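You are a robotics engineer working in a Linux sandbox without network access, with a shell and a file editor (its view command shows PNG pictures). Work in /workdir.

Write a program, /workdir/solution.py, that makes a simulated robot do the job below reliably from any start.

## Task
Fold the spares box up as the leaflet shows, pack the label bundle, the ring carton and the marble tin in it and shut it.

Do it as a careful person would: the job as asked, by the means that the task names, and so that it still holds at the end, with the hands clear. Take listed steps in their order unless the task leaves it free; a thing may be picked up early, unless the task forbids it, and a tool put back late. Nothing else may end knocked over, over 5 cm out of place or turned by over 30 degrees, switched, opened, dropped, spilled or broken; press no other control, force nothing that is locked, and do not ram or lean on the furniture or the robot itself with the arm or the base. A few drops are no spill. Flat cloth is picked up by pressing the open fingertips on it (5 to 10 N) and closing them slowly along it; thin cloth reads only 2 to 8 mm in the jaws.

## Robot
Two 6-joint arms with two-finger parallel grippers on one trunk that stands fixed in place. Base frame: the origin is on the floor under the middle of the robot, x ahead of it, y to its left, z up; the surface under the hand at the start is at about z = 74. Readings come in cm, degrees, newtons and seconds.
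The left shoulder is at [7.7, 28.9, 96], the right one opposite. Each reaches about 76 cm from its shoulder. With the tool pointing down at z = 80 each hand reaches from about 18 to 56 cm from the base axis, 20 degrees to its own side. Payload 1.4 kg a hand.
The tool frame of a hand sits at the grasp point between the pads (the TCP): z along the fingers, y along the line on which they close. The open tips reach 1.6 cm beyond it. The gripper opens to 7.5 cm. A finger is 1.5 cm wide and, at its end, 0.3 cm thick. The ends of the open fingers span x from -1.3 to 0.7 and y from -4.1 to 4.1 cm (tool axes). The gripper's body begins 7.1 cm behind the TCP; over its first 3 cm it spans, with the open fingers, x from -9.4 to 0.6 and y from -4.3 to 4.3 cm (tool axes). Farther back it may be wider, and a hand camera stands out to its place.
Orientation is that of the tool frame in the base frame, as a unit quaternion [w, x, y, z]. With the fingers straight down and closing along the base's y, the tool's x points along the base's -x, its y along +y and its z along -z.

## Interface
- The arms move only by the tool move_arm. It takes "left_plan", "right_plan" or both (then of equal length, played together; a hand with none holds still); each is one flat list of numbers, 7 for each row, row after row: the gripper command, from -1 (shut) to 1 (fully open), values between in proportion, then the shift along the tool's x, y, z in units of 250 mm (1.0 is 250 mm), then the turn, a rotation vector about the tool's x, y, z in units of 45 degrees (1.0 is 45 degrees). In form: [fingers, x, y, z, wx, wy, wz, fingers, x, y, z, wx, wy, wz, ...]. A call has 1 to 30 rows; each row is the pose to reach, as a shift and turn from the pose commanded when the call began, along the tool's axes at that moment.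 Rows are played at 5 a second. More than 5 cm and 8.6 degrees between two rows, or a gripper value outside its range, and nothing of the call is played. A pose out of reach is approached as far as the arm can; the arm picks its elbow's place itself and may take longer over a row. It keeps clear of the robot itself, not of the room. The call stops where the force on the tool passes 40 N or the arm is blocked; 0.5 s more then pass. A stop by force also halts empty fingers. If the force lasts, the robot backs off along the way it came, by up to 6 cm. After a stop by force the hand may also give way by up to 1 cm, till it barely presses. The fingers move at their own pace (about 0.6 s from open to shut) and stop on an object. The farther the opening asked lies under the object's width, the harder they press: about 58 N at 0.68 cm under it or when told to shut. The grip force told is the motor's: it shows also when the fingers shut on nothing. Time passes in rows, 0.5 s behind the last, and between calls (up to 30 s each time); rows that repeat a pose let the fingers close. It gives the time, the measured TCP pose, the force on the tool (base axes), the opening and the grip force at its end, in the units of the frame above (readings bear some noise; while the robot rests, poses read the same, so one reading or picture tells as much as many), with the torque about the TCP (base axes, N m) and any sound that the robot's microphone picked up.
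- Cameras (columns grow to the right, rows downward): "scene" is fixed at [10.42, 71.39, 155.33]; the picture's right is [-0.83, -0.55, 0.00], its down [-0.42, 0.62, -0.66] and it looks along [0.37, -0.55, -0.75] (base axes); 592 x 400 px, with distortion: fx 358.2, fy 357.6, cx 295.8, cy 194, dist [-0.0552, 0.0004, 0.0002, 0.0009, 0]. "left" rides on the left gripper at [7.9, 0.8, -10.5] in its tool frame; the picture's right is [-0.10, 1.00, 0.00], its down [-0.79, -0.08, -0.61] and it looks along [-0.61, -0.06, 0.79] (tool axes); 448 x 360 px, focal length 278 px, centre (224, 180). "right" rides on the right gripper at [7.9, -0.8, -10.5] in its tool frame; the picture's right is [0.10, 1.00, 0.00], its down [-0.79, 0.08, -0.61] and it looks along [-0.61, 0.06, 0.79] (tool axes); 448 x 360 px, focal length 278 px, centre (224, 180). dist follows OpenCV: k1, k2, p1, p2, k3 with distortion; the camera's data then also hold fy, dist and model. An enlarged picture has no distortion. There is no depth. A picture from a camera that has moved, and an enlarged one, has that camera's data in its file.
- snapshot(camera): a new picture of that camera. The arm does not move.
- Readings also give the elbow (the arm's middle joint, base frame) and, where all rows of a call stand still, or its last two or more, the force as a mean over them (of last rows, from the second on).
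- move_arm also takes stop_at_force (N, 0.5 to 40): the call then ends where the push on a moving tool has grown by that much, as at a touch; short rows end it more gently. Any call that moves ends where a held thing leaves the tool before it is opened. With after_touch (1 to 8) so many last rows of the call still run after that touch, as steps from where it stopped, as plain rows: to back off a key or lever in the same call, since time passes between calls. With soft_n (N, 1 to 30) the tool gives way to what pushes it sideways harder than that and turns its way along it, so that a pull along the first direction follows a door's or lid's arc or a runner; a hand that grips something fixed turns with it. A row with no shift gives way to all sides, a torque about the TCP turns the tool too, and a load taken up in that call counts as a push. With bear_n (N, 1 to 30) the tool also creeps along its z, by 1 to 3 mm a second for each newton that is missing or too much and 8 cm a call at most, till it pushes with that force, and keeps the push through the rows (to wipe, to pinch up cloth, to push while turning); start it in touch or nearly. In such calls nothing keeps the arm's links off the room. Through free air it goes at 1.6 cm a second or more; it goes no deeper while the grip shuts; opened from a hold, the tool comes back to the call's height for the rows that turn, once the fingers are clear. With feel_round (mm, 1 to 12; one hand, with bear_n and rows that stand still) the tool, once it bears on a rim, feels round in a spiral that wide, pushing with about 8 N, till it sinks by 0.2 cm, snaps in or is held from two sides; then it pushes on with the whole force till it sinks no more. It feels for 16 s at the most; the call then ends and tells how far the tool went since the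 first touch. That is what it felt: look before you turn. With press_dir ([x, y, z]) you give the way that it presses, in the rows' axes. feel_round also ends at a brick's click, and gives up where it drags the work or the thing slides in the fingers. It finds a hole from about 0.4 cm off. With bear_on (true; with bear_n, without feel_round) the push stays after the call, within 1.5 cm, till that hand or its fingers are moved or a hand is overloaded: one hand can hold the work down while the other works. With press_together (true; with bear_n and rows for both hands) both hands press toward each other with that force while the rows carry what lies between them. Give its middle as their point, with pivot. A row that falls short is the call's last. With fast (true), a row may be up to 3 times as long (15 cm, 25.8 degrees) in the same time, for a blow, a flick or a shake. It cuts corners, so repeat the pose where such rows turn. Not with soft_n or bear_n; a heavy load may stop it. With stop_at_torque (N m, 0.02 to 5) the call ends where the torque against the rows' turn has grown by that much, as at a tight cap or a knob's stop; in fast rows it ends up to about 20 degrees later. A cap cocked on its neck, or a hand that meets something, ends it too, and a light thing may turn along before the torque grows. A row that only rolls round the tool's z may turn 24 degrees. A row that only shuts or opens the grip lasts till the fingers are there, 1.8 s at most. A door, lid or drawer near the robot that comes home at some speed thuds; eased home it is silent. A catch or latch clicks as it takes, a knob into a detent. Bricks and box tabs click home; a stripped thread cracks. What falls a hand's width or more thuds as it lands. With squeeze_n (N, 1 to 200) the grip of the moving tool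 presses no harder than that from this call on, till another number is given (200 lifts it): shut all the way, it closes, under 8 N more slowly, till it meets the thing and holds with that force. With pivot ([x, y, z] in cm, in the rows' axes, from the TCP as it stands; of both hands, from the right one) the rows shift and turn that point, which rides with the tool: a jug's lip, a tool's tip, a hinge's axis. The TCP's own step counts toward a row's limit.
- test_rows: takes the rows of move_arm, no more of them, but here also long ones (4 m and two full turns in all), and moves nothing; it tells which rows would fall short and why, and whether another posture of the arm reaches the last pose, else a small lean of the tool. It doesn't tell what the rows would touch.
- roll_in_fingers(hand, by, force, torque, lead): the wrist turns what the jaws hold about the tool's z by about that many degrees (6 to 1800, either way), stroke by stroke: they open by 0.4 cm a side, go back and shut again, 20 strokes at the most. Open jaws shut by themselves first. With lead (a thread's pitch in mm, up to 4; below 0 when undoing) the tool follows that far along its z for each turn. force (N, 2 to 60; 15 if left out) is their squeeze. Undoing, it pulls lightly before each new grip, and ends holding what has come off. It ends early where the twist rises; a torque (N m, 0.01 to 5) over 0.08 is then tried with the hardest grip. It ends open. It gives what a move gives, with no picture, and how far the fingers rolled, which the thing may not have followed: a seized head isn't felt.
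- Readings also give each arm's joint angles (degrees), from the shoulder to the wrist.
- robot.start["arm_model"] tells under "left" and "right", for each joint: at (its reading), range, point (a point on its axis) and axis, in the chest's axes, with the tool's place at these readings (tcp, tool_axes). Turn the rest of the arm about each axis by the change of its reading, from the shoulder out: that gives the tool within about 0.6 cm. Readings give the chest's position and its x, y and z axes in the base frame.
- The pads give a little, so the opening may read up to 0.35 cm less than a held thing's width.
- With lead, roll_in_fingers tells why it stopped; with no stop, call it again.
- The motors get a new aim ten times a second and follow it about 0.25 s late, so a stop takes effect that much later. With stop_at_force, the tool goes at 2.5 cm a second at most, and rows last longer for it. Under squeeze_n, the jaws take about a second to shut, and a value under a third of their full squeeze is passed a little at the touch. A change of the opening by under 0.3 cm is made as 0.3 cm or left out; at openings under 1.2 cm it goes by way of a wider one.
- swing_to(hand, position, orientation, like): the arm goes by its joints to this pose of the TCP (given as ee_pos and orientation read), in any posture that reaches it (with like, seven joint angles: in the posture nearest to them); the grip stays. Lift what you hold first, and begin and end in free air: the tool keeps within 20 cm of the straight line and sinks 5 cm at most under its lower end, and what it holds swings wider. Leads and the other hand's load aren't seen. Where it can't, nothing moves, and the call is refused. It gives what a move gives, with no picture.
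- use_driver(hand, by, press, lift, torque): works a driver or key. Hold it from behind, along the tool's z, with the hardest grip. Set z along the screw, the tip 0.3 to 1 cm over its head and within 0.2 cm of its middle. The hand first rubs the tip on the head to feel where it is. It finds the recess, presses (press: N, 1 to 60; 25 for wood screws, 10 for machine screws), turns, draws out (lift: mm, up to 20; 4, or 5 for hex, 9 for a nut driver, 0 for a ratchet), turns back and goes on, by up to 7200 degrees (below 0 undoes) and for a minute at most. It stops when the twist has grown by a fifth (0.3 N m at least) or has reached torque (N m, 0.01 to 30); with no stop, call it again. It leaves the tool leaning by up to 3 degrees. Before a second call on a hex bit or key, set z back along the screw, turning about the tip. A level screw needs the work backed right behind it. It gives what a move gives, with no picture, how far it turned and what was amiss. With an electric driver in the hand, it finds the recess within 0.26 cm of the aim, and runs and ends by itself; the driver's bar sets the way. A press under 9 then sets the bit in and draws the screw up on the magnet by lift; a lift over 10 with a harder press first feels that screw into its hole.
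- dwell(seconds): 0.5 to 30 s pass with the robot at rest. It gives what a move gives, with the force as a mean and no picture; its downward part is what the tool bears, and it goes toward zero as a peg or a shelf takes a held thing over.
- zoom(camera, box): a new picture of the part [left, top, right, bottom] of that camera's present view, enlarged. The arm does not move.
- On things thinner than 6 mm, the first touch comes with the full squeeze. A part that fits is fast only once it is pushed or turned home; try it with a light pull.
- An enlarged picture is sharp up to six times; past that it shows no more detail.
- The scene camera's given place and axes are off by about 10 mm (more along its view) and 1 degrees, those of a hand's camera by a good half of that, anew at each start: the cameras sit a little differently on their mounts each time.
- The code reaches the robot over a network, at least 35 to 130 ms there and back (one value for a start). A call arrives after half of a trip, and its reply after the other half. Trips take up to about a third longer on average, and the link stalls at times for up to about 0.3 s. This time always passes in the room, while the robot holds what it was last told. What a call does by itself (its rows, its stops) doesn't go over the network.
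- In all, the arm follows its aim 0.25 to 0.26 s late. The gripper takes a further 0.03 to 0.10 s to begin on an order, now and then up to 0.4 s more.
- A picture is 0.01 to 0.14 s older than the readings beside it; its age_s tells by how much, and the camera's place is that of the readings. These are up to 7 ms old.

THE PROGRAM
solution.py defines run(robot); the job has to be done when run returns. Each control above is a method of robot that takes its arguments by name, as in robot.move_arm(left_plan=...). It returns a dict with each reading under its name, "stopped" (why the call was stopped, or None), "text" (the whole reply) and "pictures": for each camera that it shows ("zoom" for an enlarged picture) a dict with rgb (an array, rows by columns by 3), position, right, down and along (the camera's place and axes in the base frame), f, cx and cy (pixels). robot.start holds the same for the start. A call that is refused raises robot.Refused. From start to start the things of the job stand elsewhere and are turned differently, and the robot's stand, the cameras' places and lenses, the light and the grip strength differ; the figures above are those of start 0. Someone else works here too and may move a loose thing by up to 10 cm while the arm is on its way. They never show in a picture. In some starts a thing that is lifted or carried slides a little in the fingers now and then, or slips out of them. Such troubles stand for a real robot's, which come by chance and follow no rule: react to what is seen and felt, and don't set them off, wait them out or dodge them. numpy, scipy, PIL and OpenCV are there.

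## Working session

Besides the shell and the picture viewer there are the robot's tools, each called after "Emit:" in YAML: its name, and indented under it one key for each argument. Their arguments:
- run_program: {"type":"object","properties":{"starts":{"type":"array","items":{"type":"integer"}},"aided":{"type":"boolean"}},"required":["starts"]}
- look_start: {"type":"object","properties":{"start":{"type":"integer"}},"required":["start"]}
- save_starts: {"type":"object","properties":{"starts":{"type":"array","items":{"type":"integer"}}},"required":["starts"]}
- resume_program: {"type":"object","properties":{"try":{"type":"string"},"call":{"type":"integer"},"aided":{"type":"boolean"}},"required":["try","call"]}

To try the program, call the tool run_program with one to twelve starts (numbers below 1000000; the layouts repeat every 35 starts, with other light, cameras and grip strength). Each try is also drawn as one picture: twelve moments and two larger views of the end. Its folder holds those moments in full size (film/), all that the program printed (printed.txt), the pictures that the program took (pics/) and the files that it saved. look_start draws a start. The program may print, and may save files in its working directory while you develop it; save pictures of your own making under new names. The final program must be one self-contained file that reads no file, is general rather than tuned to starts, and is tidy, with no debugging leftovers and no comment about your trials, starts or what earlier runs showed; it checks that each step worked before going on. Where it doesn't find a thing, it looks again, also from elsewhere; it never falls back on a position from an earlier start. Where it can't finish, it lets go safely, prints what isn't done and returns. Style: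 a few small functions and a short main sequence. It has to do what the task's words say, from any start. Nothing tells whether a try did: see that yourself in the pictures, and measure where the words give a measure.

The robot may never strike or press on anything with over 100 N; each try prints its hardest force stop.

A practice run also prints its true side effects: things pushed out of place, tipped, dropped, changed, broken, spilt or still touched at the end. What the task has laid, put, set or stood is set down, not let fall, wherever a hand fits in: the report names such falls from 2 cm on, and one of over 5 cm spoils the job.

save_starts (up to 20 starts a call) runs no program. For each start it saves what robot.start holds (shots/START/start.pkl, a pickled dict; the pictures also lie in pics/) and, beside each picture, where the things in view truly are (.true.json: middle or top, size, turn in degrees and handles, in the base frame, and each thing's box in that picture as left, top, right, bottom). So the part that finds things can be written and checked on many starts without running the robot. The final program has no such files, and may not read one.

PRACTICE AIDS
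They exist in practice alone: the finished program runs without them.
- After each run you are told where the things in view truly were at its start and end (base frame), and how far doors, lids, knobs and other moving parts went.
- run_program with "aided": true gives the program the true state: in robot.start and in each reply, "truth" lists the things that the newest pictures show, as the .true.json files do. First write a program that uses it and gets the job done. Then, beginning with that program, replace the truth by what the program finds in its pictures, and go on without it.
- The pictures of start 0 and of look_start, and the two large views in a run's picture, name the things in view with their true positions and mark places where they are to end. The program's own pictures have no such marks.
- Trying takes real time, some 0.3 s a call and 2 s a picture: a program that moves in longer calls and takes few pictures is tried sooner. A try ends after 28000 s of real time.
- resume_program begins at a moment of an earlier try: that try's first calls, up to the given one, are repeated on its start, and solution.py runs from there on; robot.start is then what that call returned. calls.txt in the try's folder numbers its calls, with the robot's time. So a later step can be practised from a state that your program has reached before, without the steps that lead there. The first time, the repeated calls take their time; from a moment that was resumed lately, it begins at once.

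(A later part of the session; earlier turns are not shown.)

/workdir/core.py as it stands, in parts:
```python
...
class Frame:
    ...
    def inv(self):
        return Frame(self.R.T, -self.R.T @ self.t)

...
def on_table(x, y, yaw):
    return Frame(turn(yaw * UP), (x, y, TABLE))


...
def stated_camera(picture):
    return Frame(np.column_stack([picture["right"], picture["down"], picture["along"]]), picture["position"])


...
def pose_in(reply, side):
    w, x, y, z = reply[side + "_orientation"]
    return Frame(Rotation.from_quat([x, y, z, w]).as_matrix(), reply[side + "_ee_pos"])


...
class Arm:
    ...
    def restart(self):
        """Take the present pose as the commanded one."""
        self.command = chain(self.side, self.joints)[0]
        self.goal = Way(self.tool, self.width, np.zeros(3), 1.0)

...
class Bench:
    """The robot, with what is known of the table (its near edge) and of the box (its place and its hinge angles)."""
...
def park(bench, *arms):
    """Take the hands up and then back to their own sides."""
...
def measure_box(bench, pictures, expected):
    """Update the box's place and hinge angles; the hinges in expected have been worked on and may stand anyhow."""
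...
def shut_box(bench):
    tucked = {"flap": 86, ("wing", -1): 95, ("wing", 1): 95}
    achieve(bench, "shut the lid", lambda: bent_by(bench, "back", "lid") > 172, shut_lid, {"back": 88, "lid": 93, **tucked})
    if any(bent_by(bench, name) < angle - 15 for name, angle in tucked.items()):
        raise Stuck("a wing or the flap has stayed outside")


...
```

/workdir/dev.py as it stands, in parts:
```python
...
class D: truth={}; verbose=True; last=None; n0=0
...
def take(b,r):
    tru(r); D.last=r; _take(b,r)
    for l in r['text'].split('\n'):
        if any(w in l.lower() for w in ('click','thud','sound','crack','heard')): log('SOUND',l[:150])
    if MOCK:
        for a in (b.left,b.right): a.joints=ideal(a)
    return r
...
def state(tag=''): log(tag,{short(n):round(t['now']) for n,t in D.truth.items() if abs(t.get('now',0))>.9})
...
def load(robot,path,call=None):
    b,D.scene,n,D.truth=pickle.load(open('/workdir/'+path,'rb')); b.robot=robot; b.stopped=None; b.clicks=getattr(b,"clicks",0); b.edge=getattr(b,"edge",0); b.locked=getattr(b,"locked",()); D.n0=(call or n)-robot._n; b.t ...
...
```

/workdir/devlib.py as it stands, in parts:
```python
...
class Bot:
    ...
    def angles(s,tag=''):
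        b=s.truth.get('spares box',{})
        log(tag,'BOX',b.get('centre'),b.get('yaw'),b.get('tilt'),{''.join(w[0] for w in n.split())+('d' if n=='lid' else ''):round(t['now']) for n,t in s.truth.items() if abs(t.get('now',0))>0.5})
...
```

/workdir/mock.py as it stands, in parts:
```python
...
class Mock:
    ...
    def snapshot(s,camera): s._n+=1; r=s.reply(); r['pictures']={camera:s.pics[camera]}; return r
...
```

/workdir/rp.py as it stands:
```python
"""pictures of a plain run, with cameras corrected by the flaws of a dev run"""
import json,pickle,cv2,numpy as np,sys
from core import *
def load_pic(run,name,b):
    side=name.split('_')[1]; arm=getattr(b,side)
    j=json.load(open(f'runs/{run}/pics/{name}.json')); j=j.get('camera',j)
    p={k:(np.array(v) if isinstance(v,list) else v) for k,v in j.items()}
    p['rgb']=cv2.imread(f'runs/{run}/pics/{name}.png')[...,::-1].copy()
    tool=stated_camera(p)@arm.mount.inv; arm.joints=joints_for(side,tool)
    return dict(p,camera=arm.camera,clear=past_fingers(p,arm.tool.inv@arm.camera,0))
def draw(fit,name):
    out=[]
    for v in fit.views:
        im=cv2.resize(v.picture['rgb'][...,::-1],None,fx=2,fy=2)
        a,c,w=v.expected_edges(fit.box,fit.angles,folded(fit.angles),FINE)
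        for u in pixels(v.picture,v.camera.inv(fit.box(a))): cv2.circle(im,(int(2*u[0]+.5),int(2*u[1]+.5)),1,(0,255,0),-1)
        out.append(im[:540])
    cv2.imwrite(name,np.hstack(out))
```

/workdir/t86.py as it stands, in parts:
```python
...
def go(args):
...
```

View /workdir/my/a.png

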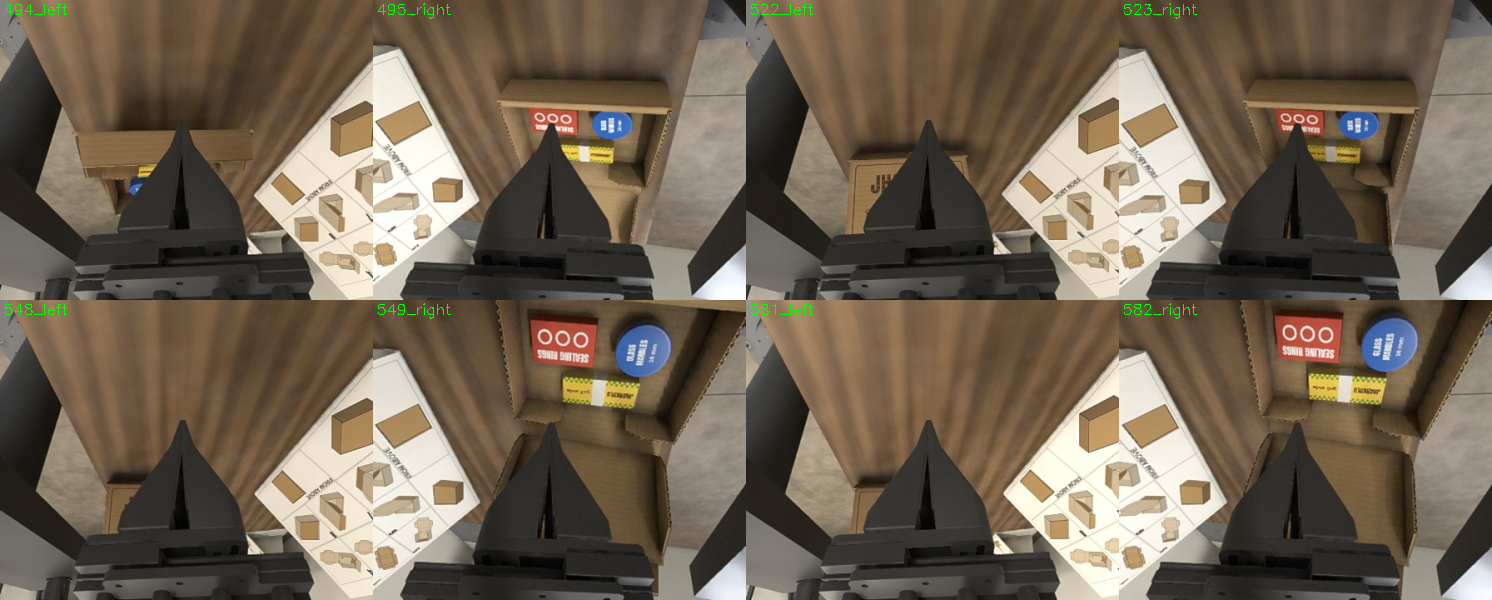

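```bash
cd /workdir; cat > revive.py <<'E'
"""the bench of a plain run, rebuilt from its pictures"""
import sys,os,glob; sys.path.insert(0,'tmp')
import t86,core as c,types,pickle,numpy as np,cv2
from rp import load_pic,draw
np.set_printoptions(precision=1,suppress=True,linewidth=200)
TRAY={('side',-1):90,('side',1):90,('ear',-1,-1):90,('ear',1,-1):90,'front':90,'top':88,'inner':92}
def bench(run):
    f=f'tmp/flaws_{run}.pkl'
    if not os.path.exists(f): pickle.dump(t86.go((run,'core')),open(f,'wb'))
    r=pickle.load(open(f,'rb')); b=c.Bench(types.SimpleNamespace(start=t86.st0)); b.right.flaws=r[5]; b.left.flaws=r[6]; return b
def surveys(run):
    N={int(os.path.basename(f)[:3]):os.path.basename(f)[4:-4] for f in glob.glob(f'runs/{run}/pics/*.png')}
    return [n for n in sorted(N) if n and N[n]=='left' and N.get(n+1)=='right']
def nm(k): return k if isinstance(k,str) else k[0][0]+''.join('-+'[v>0] for v in k[1:])
def measure(b,run,n,expected):
    try: f=c.measure_box(b,[load_pic(run,f'{n:03d}_left',b),load_pic(run,f'{n+1:03d}_right',b)],expected)
    except c.Stuck: print(n,'lost'); return None
    print(n,'m%.0f'%f.merit,b.box.t[:2],round(b.box.yaw,1),*['%s=%.0f'%(nm(k),v) for k,v in b.angles.items() if k not in b.locked],flush=True); return f
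def keep(b,name):
    r=b.robot; b.robot=None; pickle.dump(b,open(f'tmp/{name}.pkl','wb')); b.robot=r
E
cat > t95.py <<'E'
from revive import *
run='146_start50'; b=bench(run); S=surveys(run); print(S,b.left.flaws,b.right.flaws)
b.box=c.on_table(38,4.5,0); b.angles={**TRAY,('ear',-1,1):91,('ear',1,1):91,('wing',-1):97,('wing',1):98,'flap':55,'back':33,'lid':0}; b.locked=list(TRAY); b.clicks=2; b.edge=24
for n in S[-8:-5]: f=measure(b,run,n,{})
keep(b,'b50'); draw(f,'my/b.png')
f=measure(b,run,S[-5],{"back": 88, "lid": 93,"flap": 86, ("wing", -1): 95, ("wing", 1): 95}); draw(f,'my/a.png')
cv2.imwrite('my/a.png',np.vstack([cv2.imread('my/b.png'),cv2.imread('my/a.png')]))
E
python3 t95.py
```

```text
[134, 158, 166, 191, 204, 217, 228, 240, 262, 292, 301, 310, 318, 325, 354, 366, 382, 406, 421, 445, 473, 494, 522, 548, 553, 581, 585] [ 0.1 -0.7  1.   0.3 -0.6 -2.7  0.3  0.1 -0.9 -0.2 -0.4 -0.1  0.7  0.2 -0.2 -0.4] [ 0.3 -0.4  1.  -2.3 -0.5 -4.   0.2  0.5 -0.6  0.  -0.  -0.2 -0.3  0.   0.1 -0.7]
445 m501 [38.3  3.8] -3.3 e-+=92 e++=91 w-=97 w+=97 flap=55 back=33 lid=0
473 m523 [38.5  4. ] -3.3 e-+=90 e++=91 w-=97 w+=97 flap=55 back=33 lid=0
494 m546 [38.5  4. ] -3.3 e-+=91 e++=91 w-=97 w+=96 flap=54 back=33 lid=0
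522 m383 [38.3  4. ] -3.3 e-+=88 e++=91 w-=105 w+=95 flap=86 back=89 lid=-2
```

View /workdir/my/a.png

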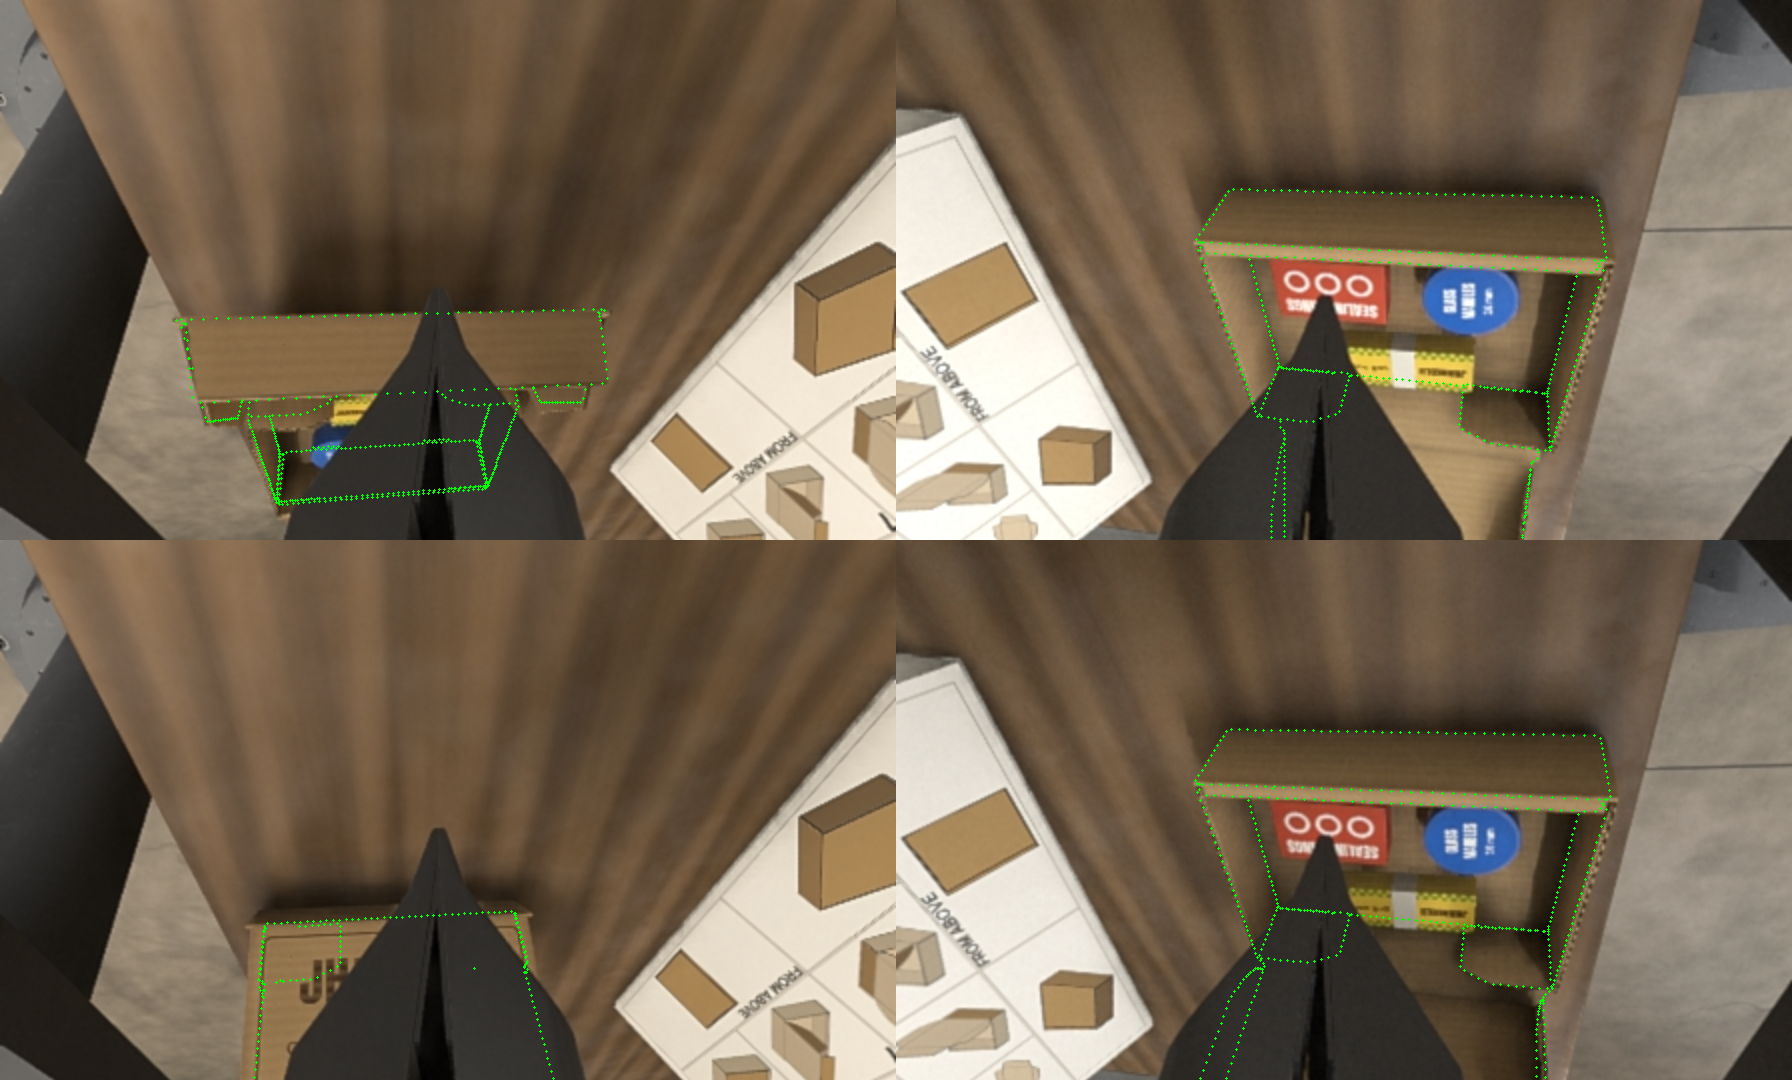

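```bash
cd /workdir; sed -n '432,446p' runs/146_start50/calls.txt | awk '{printf "%s:%s:%s ",$1,$2,substr($4,1,4)}'; cat >> dev.py <<'E'

def revived(robot,name,call):
    b=pickle.load(open(f'/workdir/tmp/{name}.pkl','rb')); b.robot=robot; D.n0=call-robot._n; D.scene=None; b.take(robot.start)
    for a in (b.left,b.right):
        a.mount=pose_in(robot.start,a.side).inv@stated_camera(robot.snapshot(camera=a.side)['pictures'][a.side])
        a.restart(); x,y,z,w=Rotation.from_matrix(a.command.R).as_quat(); b.take(robot.swing_to(hand=a.side,position=a.command.t.tolist(),orientation=[w,x,y,z]))
    return b
E
cat > solution.py <<'E'
import sys; sys.path.insert(0,'/workdir')
from dev import *
@guard
def run(robot):
    b=revived(robot,'b50',440); shut_box(b); park(b,b.left,b.right); state()
E
grep -A26 "CK pack_things" runs/143_start46/log.txt | cut -c1-170
```

```text
432:1029.3:move 433:1033.8:move 434:1036.4:move 435:1039.2:move 436:1042.8:move 437:1043.0:snap 438:1043.1:snap 439:1047.5:move 440:1047.6:snap 441:1053.1:move 442:1059.7:move 443:1061.3:move 444:1063.7:move 445:1066.7:move 446:1067.9:move CK pack_things 445
446 come_in r 10.0,-3.6,4.7 e-0.5,-0.4,-0.7 F-1,-2,13 w0.0 
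448 shut_lid l -0.2,6.2,14.4 e-0.2,-0.4,0.0 F-3,2,0 w0.0 [38.7,4.5 1] ld=10 bw=90
449 shut_lid l -0.2,1.5,11.3 e-0.2,-0.1,-0.1 F1,1,3 w0.0 ld=46
450 shut_lid r 10.5,-13.8,12.7 e0.3,-0.0,-0.0 F4,0,-1 w0.0 
451 shut_lid l -0.2,1.1,9.1 e-0.2,-0.2,-0.0 F-0,-0,4 w0.0 ld=61
452 shut_lid r -0.4,-6.5,10.2 e-0.4,-0.5,-0.4 F3,3,-0 w5.0 ld=69
453 shut_lid l -0.5,8.3,4.0 e-0.5,-0.0,-0.2 F-1,0,1 w0.0 
454 shut_lid l -0.1,7.9,4.2 e-0.1,-0.4,0.0 F-3,1,0 w0.0 r -0.4,-5.5,9.6 e-0.4,0.0,-0.4 F2,2,0 w4.8 lf=66 bw=89 ld=70
455 shut_lid l -0.1,8.0,4.2 e-0.1,-0.4,0.0 F-1,2,-1 w0.0 r -0.6,-4.9,9.0 e-0.6,0.1,-0.6 F2,0,1 w4.8 lf=80 ld=72
456 shut_lid l -0.1,7.9,4.3 e-0.1,-0.4,0.1 F0,4,-2 w0.0 r -0.6,-4.5,8.6 e-0.6,0.2,-0.6 F3,1,0 w4.8 lf=92 ld=74
457 shut_lid l -0.1,7.9,4.3 e-0.1,-0.4,0.1 F-1,4,-1 w0.0 r -0.7,-4.1,8.0 e-0.7,0.1,-0.6 F2,-1,2 w4.5 lf=105 bw=88 ld=76
458 shut_lid l -0.1,7.9,4.3 e-0.1,-0.5,0.1 F0,3,-2 w0.0 r -0.8,-4.3,7.0 e-0.8,0.2,-0.7 F4,-2,1 w4.5 [38.6,4.5 0] ld=81
459 shut_lid l -0.1,7.9,4.3 e-0.1,-0.5,0.1 F1,3,-1 w0.0 r -0.9,-4.5,6.3 e-0.9,0.1,-0.6 F1,-3,1 w4.5 lf=102 ld=84
460 shut_lid l -0.0,8.0,4.3 e-0.0,-0.3,0.1 F0,1,-2 w0.0 r -0.3,-6.8,7.4 e-0.3,0.0,-0.5 F-2,-3,1 w5.5 [38.7,3.9 1] bw=87 lf=93 rbe=89 lbe=89
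461 shut_lid l -0.0,8.0,4.3 e-0.0,-0.4,0.1 F3,-0,-2 w0.0 r -0.4,-7.4,5.8 e-0.4,-0.4,-1.0 F-0,1,2 w5.5 lf=89 ld=90
462 shut_lid l -0.1,8.0,4.3 e-0.1,-0.3,0.1 F0,-0,-1 w0.0 r -0.5,-7.7,4.8 e-0.5,-0.5,-0.9 F-0,0,4 w5.5 bw=89 lf=86 ld=94 rbe=91 lbe=91
463 shut_lid l -0.1,8.0,4.3 e-0.1,-0.3,0.1 F3,1,-1 w0.0 r -0.5,-7.5,4.8 e-0.5,-0.4,-0.3 F-2,-2,6 w5.5 lf=85 lbe=90
464 shut_lid l -0.0,8.1,4.3 e-0.0,-0.3,0.1 F2,1,-1 w0.0 r -0.6,-7.5,4.6 e-0.6,-0.4,-0.3 F-3,-2,14 w5.5 rbe=90
465 shut_lid l -0.1,10.2,4.1 e-0.1,-0.1,-0.1 F2,-1,-2 w0.0 r -0.5,-7.5,4.8 e-0.5,-0.4,-0.1 F-2,-2,9 w5.5 
466 shut_lid r 0.1,-7.1,6.8 e0.1,-0.0,-0.2 F0,1,-2 w5.5 
467 let_go l -0.1,13.1,13.8 e0.0,0.1,-0.2 F3,-0,-1 w0.0 r 0.1,-17.2,14.0 e0.0,-0.2,0.0 F3,2,1 w5.5 
  pic ls=90
470 survey m351 38.8,3.8,0.0 back=88(-4) w-=96(-1) lid=95(-1) w+=98(-3) flap=85(+1)
CK shut_box 470
 {'ls': 90, 'lfe': 90, 'lbe': 90, 'fw': 90, 'bw': 88, 'iw': 91, 'wt': 88, 'llw': 96, 'ld': 95, 'rbe': 90, 'rs': 89, 'rlw': 98, 'lf': 85, 'rfe': 90}
```

Emit:
resume_program:
  try: "146_start50"
  call: 440
  aided: true

```text
start 50: the program ran to its end; ended at 1248 s after 59 calls; force stops 0; side effects: none; picture: runs/147_start50/film.png
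truly, at the start (base frame, cm): spares box middle [40.2, 4.7, 74.1], turned 16.0 degrees; label bundle middle [63.3, -19.5, 74.9], turned -1.0 degrees; spares box inside top [40.2, 4.9, 74.3], turned 16.0 degrees; ring carton middle [43.7, -21.8, 75.0], turned 45.0 degrees; marble tin middle [28.4, -21.4, 75.0], turned -86.0 degrees; spares box left side middle [27.9, 1.2, 74.1], turned to 0.0 degrees (shut 90.0, open 0.0); spares box left back ear middle [25.0, 11.3, 74.1], turned to 0.0 degrees (shut 90.0, open 0.0); spares box back wall middle [37.3, 14.9, 74.1], turned to -0.0 degrees (shut 90.0, open 0.0); spares box left front ear middle [30.8, -8.9, 74.1], turned to -0.0 degrees (shut 90.0, open 0.0); spares box left lid wing middle [23.2, 21.7, 74.1], turned to 0.0 degrees (shut 90.0, open 0.0); spares box front wall middle [43.1, -5.4, 74.1], turned to -0.0 degrees (shut 90.0, open 0.0); spares box lid middle [34.5, 24.6, 74.1], turned to -0.0 degrees (shut 90.0, open 0.0); spares box wall top middle [43.9, -8.3, 74.1], turned to -0.0 degrees (shut 90.0, open 0.0); spares box inner wall middle [44.7, -11.1, 74.1], turned to -0.0 degrees (shut 90.0, open 0.0); spares box right side middle [52.5, 8.3, 74.1], turned to 0.0 degrees (shut 90.0, open 0.0); spares box right back ear middle [49.6, 18.4, 74.1], turned to 0.0 degrees (shut 90.0, open 0.0)
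truly, at the end (base frame, cm): spares box middle [34.8, -6.5, 74.1], turned -12.0 degrees; label bundle middle [35.6, -2.4, 75.2], turned -11.0 degrees; spares box inside top [34.9, -6.4, 74.3], turned -12.0 degrees; ring carton middle [39.2, -9.1, 75.3], turned -11.0 degrees; marble tin middle [30.7, -7.5, 75.3], turned -97.0 degrees; spares box wall top middle [33.2, -14.0, 79.5], turned to 89.4 degrees (shut 90.0, open 0.0); spares box inner wall middle [33.3, -13.6, 76.9], turned to 89.8 degrees (shut 90.0, open 0.0); spares box front wall middle [33.2, -14.3, 76.8], turned to 89.5 degrees (shut 90.0, open 0.0); spares box lid flap middle [37.3, 5.1, 93.9], turned to 41.7 degrees (shut 90.0, open 0.0); spares box right side middle [44.8, -8.6, 76.8], turned to 89.3 degrees (shut 90.0, open 0.0); spares box lid middle [37.4, 5.9, 84.8], turned to 48.5 degrees (shut 90.0, open 0.0); spares box right back ear middle [43.5, -0.6, 76.8], turned to 90.0 degrees (shut 90.0, open 0.0); spares box left side middle [24.9, -4.4, 76.8], turned to 89.3 degrees (shut 90.0, open 0.0); spares box left lid wing middle [27.8, 5.9, 85.2], turned to 98.4 degrees (shut 90.0, open 0.0); spares box left back ear middle [29.3, 2.3, 76.8], turned to 92.0 degrees (shut 90.0, open 0.0); spares box back wall middle [36.9, 3.3, 75.8], turned to 37.3 degrees (shut 90.0, open 0.0)
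truly, parts that move: spares box left side turns from 90 (shut) to 0 (open) degrees: 0 at the start, 0 to 146.9 on the way, 89.3 at the end; spares box left back ear turns from 90 (shut) to 0 (open) degrees: 0 at the start, -27.9 to 165.7 on the way, 92 at the end; spares box back wall turns from 90 (shut) to 0 (open) degrees: -0 at the start, -0.3 to 90.5 on the way, 37.3 at the end; spares box left front ear turns from 90 (shut) to 0 (open) degrees: -0 at the start, -27.9 to 148.7 on the way, 89.6 at the end; spares box left lid wing turns from 90 (shut) to 0 (open) degrees: 0 at the start, 0 to 169.9 on the way, 98.4 at the end; spares box front wall turns from 90 (shut) to 0 (open) degrees: -0 at the start, -0 to 91.2 on the way, 89.5 at the end; spares box lid turns from 90 (shut) to 0 (open) degrees: -0 at the start, -0.6 to 88.8 on the way, 48.5 at the end; spares box wall top turns from 90 (shut) to 0 (open) degrees: -0 at the start, -0.1 to 101.3 on the way, 89.4 at the end
A step was broken off: the box isn't made out in the pictures
A step was broken off: the box isn't made out in the pictures
```

```bash
cd /workdir; cut -c1-170 runs/147_start50/log.txt | head -80
```

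```text
445 come_in r 9.8,-3.5,4.8 e-0.7,-0.3,-0.6 F-3,-2,12 w0.0 [38.1,4.5 -4] rfe=90 rs=89 lf=53 wt=90 iw=90 fw=90 rbe=90 lfe=90 bw=31 rlw=99
447 shut_lid l -0.2,6.3,14.4 e-0.2,-0.3,0.1 F-2,2,0 w0.0 [38.1,4.4 -4] ld=12 llw=99 bw=90
448 shut_lid l -0.1,1.6,11.3 e-0.1,0.1,-0.1 F0,2,3 w0.0 ld=47
449 shut_lid r 10.0,-13.8,12.8 e0.1,-0.2,-0.1 F4,1,0 w0.0 lbe=92
450 shut_lid l -0.2,1.2,9.3 e-0.2,-0.2,0.2 F-0,-0,3 w0.0 ld=60
451 shut_lid r -0.4,-6.5,10.2 e-0.4,-0.6,-0.4 F1,4,-0 w5.0 ld=69
452 shut_lid l -0.3,8.4,4.0 e-0.3,0.0,-0.2 F1,0,1 w0.0 ld=68
453 shut_lid l -0.1,8.3,4.0 e-0.1,-0.1,-0.2 F-1,2,-0 w0.0 r -0.5,-5.7,9.4 e-0.5,-0.1,-0.6 F3,2,1 w5.0 lf=60 ld=69
454 shut_lid l -0.1,8.3,4.0 e-0.1,-0.1,-0.2 F-0,3,-1 w0.0 r -0.6,-5.1,8.9 e-0.6,-0.0,-0.7 F3,1,1 w5.0 lf=74 ld=70
455 shut_lid l -0.2,8.2,4.0 e-0.2,-0.1,-0.2 F-1,5,-2 w0.0 r -0.7,-4.8,8.3 e-0.7,-0.2,-0.8 F3,-1,1 w4.7 lf=81 ld=74
456 shut_lid l -0.2,8.2,4.0 e-0.2,-0.1,-0.2 F-2,6,0 w0.0 r -0.7,-4.8,8.4 e-0.7,-0.6,-0.2 F1,-5,6 w4.5 lf=82
457 shut_lid l -0.1,8.3,4.0 e-0.1,-0.1,-0.2 F0,8,0 w0.0 r -0.7,-4.8,8.5 e-0.7,-0.3,0.8 F-1,-7,10 w4.5 lf=81 bw=88 ld=76
458 shut_lid l -0.1,8.5,3.9 e-0.1,0.1,-0.3 F-1,6,-0 w0.0 r -0.5,-5.0,8.1 e-0.5,-0.4,1.2 F-4,-11,19 w4.4 lf=79 bw=86 fw=90 ld=78 lbe=89 rfe=91
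459 shut_lid l -0.1,8.2,4.3 e-0.1,-0.1,0.1 F-1,1,-1 w0.0 r -0.1,-6.7,7.6 e-0.1,0.2,-0.3 F-3,-1,0 w5.5 [38.1,4.3 -4] lf=53 bw=90 fw=90 ld=79 rfe=90
460 shut_lid l -0.0,8.2,4.3 e-0.0,-0.2,0.1 F-0,0,-1 w0.0 r -0.2,-7.3,6.3 e-0.2,-0.2,-0.5 F-1,-1,4 w5.5 lf=44 ld=85
461 shut_lid l -0.0,8.2,4.3 e-0.0,-0.1,0.1 F1,2,-2 w0.0 r -0.2,-7.3,5.8 e-0.2,-0.2,0.0 F-1,-0,10 w5.5 lf=22 ld=88
462 shut_lid l -0.0,8.3,4.3 e-0.0,-0.1,0.1 F1,1,-1 w0.0 r -0.2,-7.3,5.6 e-0.2,-0.1,0.5 F-2,-2,14 w5.5 lf=14 bw=90 ld=88
463 shut_lid l -0.0,8.2,4.3 e-0.0,-0.1,0.1 F2,1,-1 w0.0 r -0.2,-7.3,5.5 e-0.2,-0.2,0.6 F-3,-4,21 w5.5 
464 shut_lid l -0.3,10.2,4.1 e-0.3,-0.1,-0.1 F-1,-1,-1 w0.0 r -0.2,-7.2,5.6 e-0.2,-0.1,0.7 F-3,-3,16 w5.5 
465 shut_lid r 0.1,-6.9,7.0 e0.1,0.2,-0.0 F0,-0,-1 w5.5 lf=31 bw=88 ld=84
466 let_go l -0.4,12.9,13.9 e-0.0,-0.2,-0.1 F4,1,1 w0.0 r 0.8,-17.3,13.9 e0.1,-0.3,-0.1 F2,2,-0 w5.5 ld=51 lf=35 bw=49 rbe=89
  pic ls=89
off 0.4,-0.3,0.0 0.6666666666666665
469 survey m369 38.5,4.0,-3.3 top=89(-1) flap=35(+51) inner=90(+2) front=90(+0) e--=90(+0) s-=89(+1) e-+=89(-2) e+-=90(+0) s+=89(+1) back=49(+38) e++=89(+2) lid=51(-45) w
470 come_in r 10.0,-3.6,4.9 e-0.5,-0.4,-0.6 F-0,-2,13 w0.0 
472 shut_lid l -0.1,5.9,14.5 e-0.1,-0.7,0.2 F-1,1,-1 w0.0 ld=56 bw=60
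473 shut_lid l -1.2,2.1,13.8 e-1.2,0.5,2.4 F-1,10,15 w0.0 [37.7,2.1 7] ld=59 rbe=99 bw=64
474 shut_lid r 10.4,-13.9,12.7 e0.2,-0.1,-0.1 F6,0,-0 w0.0 [38.0,-0.4 8] bw=66 rbe=105 lbe=105
475 shut_lid l -0.4,0.9,10.2 e-0.4,-0.4,1.1 F1,2,7 w0.0 [38.1,-1.6 7] 
476 shut_lid r -0.6,-6.5,9.8 e-0.6,-0.6,-0.7 F2,4,0 w5.0 [34.8,-6.5 -12] ld=49 bw=37 lf=42 rbe=90 lbe=92
477 shut_lid l -0.3,8.2,3.9 e-0.3,-0.1,-0.3 F1,1,1 w0.0 
478 shut_lid l -0.2,8.1,4.0 e-0.2,-0.3,-0.2 F2,1,-0 w0.0 r -0.6,-4.9,9.4 e-0.6,0.6,-0.6 F3,5,-0 w5.0 
479 shut_lid l -0.2,7.9,4.1 e-0.2,-0.4,-0.1 F-0,1,-1 w0.0 r -0.8,-3.8,9.2 e-0.8,1.2,-0.4 F3,3,-1 w5.0 
480 shut_lid l -0.3,7.5,4.3 e-0.3,-0.8,0.1 F0,-0,-1 w0.0 r -0.9,-2.9,9.0 e-0.9,1.7,-0.2 F3,4,-1 w4.7 
481 shut_lid l -0.4,7.1,4.3 e-0.4,-1.2,0.1 F0,1,-2 w0.0 r -0.9,-2.0,8.9 e-0.9,2.3,0.3 F2,2,-1 w4.7 
482 shut_lid l -0.4,7.1,4.4 e-0.4,-1.3,0.2 F1,0,-1 w0.0 r -1.0,-2.3,8.0 e-1.0,2.2,0.3 F2,3,-1 w4.7 
483 shut_lid l -0.4,7.1,4.4 e-0.4,-1.2,0.2 F-1,-0,-1 w0.0 r -1.0,-2.8,7.3 e-1.0,1.8,0.4 F-0,0,1 w4.7 
484 shut_lid l -0.2,7.5,4.4 e-0.2,-0.8,0.2 F1,-1,-2 w0.0 r -0.4,-7.4,7.1 e-0.4,-0.5,-0.8 F-2,-3,1 w5.4 
485 shut_lid l -0.3,7.5,4.4 e-0.3,-0.8,0.2 F3,0,-0 w0.0 r -1.0,-8.1,5.4 e-1.0,-1.1,-1.4 F-0,-0,2 w5.4 
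486 shut_lid l -0.6,7.5,4.3 e-0.6,-0.8,0.1 F3,-1,-2 w0.0 r -1.7,-8.8,3.7 e-1.7,-1.6,-2.1 F-0,-0,1 w5.4 
487 shut_lid l -0.5,7.6,4.3 e-0.5,-0.8,0.1 F-1,-0,-1 w0.0 r -1.4,-8.4,3.8 e-1.4,-1.3,-1.4 F-1,0,-1 w5.4 
488 shut_lid l -0.5,7.6,4.3 e-0.5,-0.8,0.1 F-0,-1,-2 w0.0 r -1.6,-8.6,3.6 e-1.6,-1.5,-1.3 F-0,0,2 w5.4 
489 shut_lid l -0.3,10.2,4.1 e-0.3,-0.2,-0.1 F-1,-2,-0 w0.0 r -1.3,-8.5,3.6 e-1.3,-1.4,-1.3 F-0,-0,0 w5.4 
490 shut_lid r -0.2,-7.1,6.8 e-0.2,-0.1,-0.3 F0,1,-2 w5.4 
491 let_go l -0.4,13.0,13.8 e-0.0,-0.0,-0.2 F4,-0,-0 w0.0 r 0.3,-17.2,13.9 e-0.0,-0.2,-0.1 F2,1,-0 w5.4 
495 let_go l -0.1,33.0,16.8 e-0.0,0.2,-0.1 F1,-0,-1 w0.0 r -0.2,-16.9,16.7 e-0.2,-0.1,-0.1 F3,2,1 w0.0 
NOTE broken off
499 let_go l 0.0,33.0,17.1 e0.1,0.1,0.2 F1,0,-0 w0.0 r -0.1,-16.9,16.8 e-0.1,-0.1,0.1 F2,2,0 w0.0 
NOTE broken off
run:5 shut_box:1772 achieve:1666 Stuck('the box was lost from sight')
```

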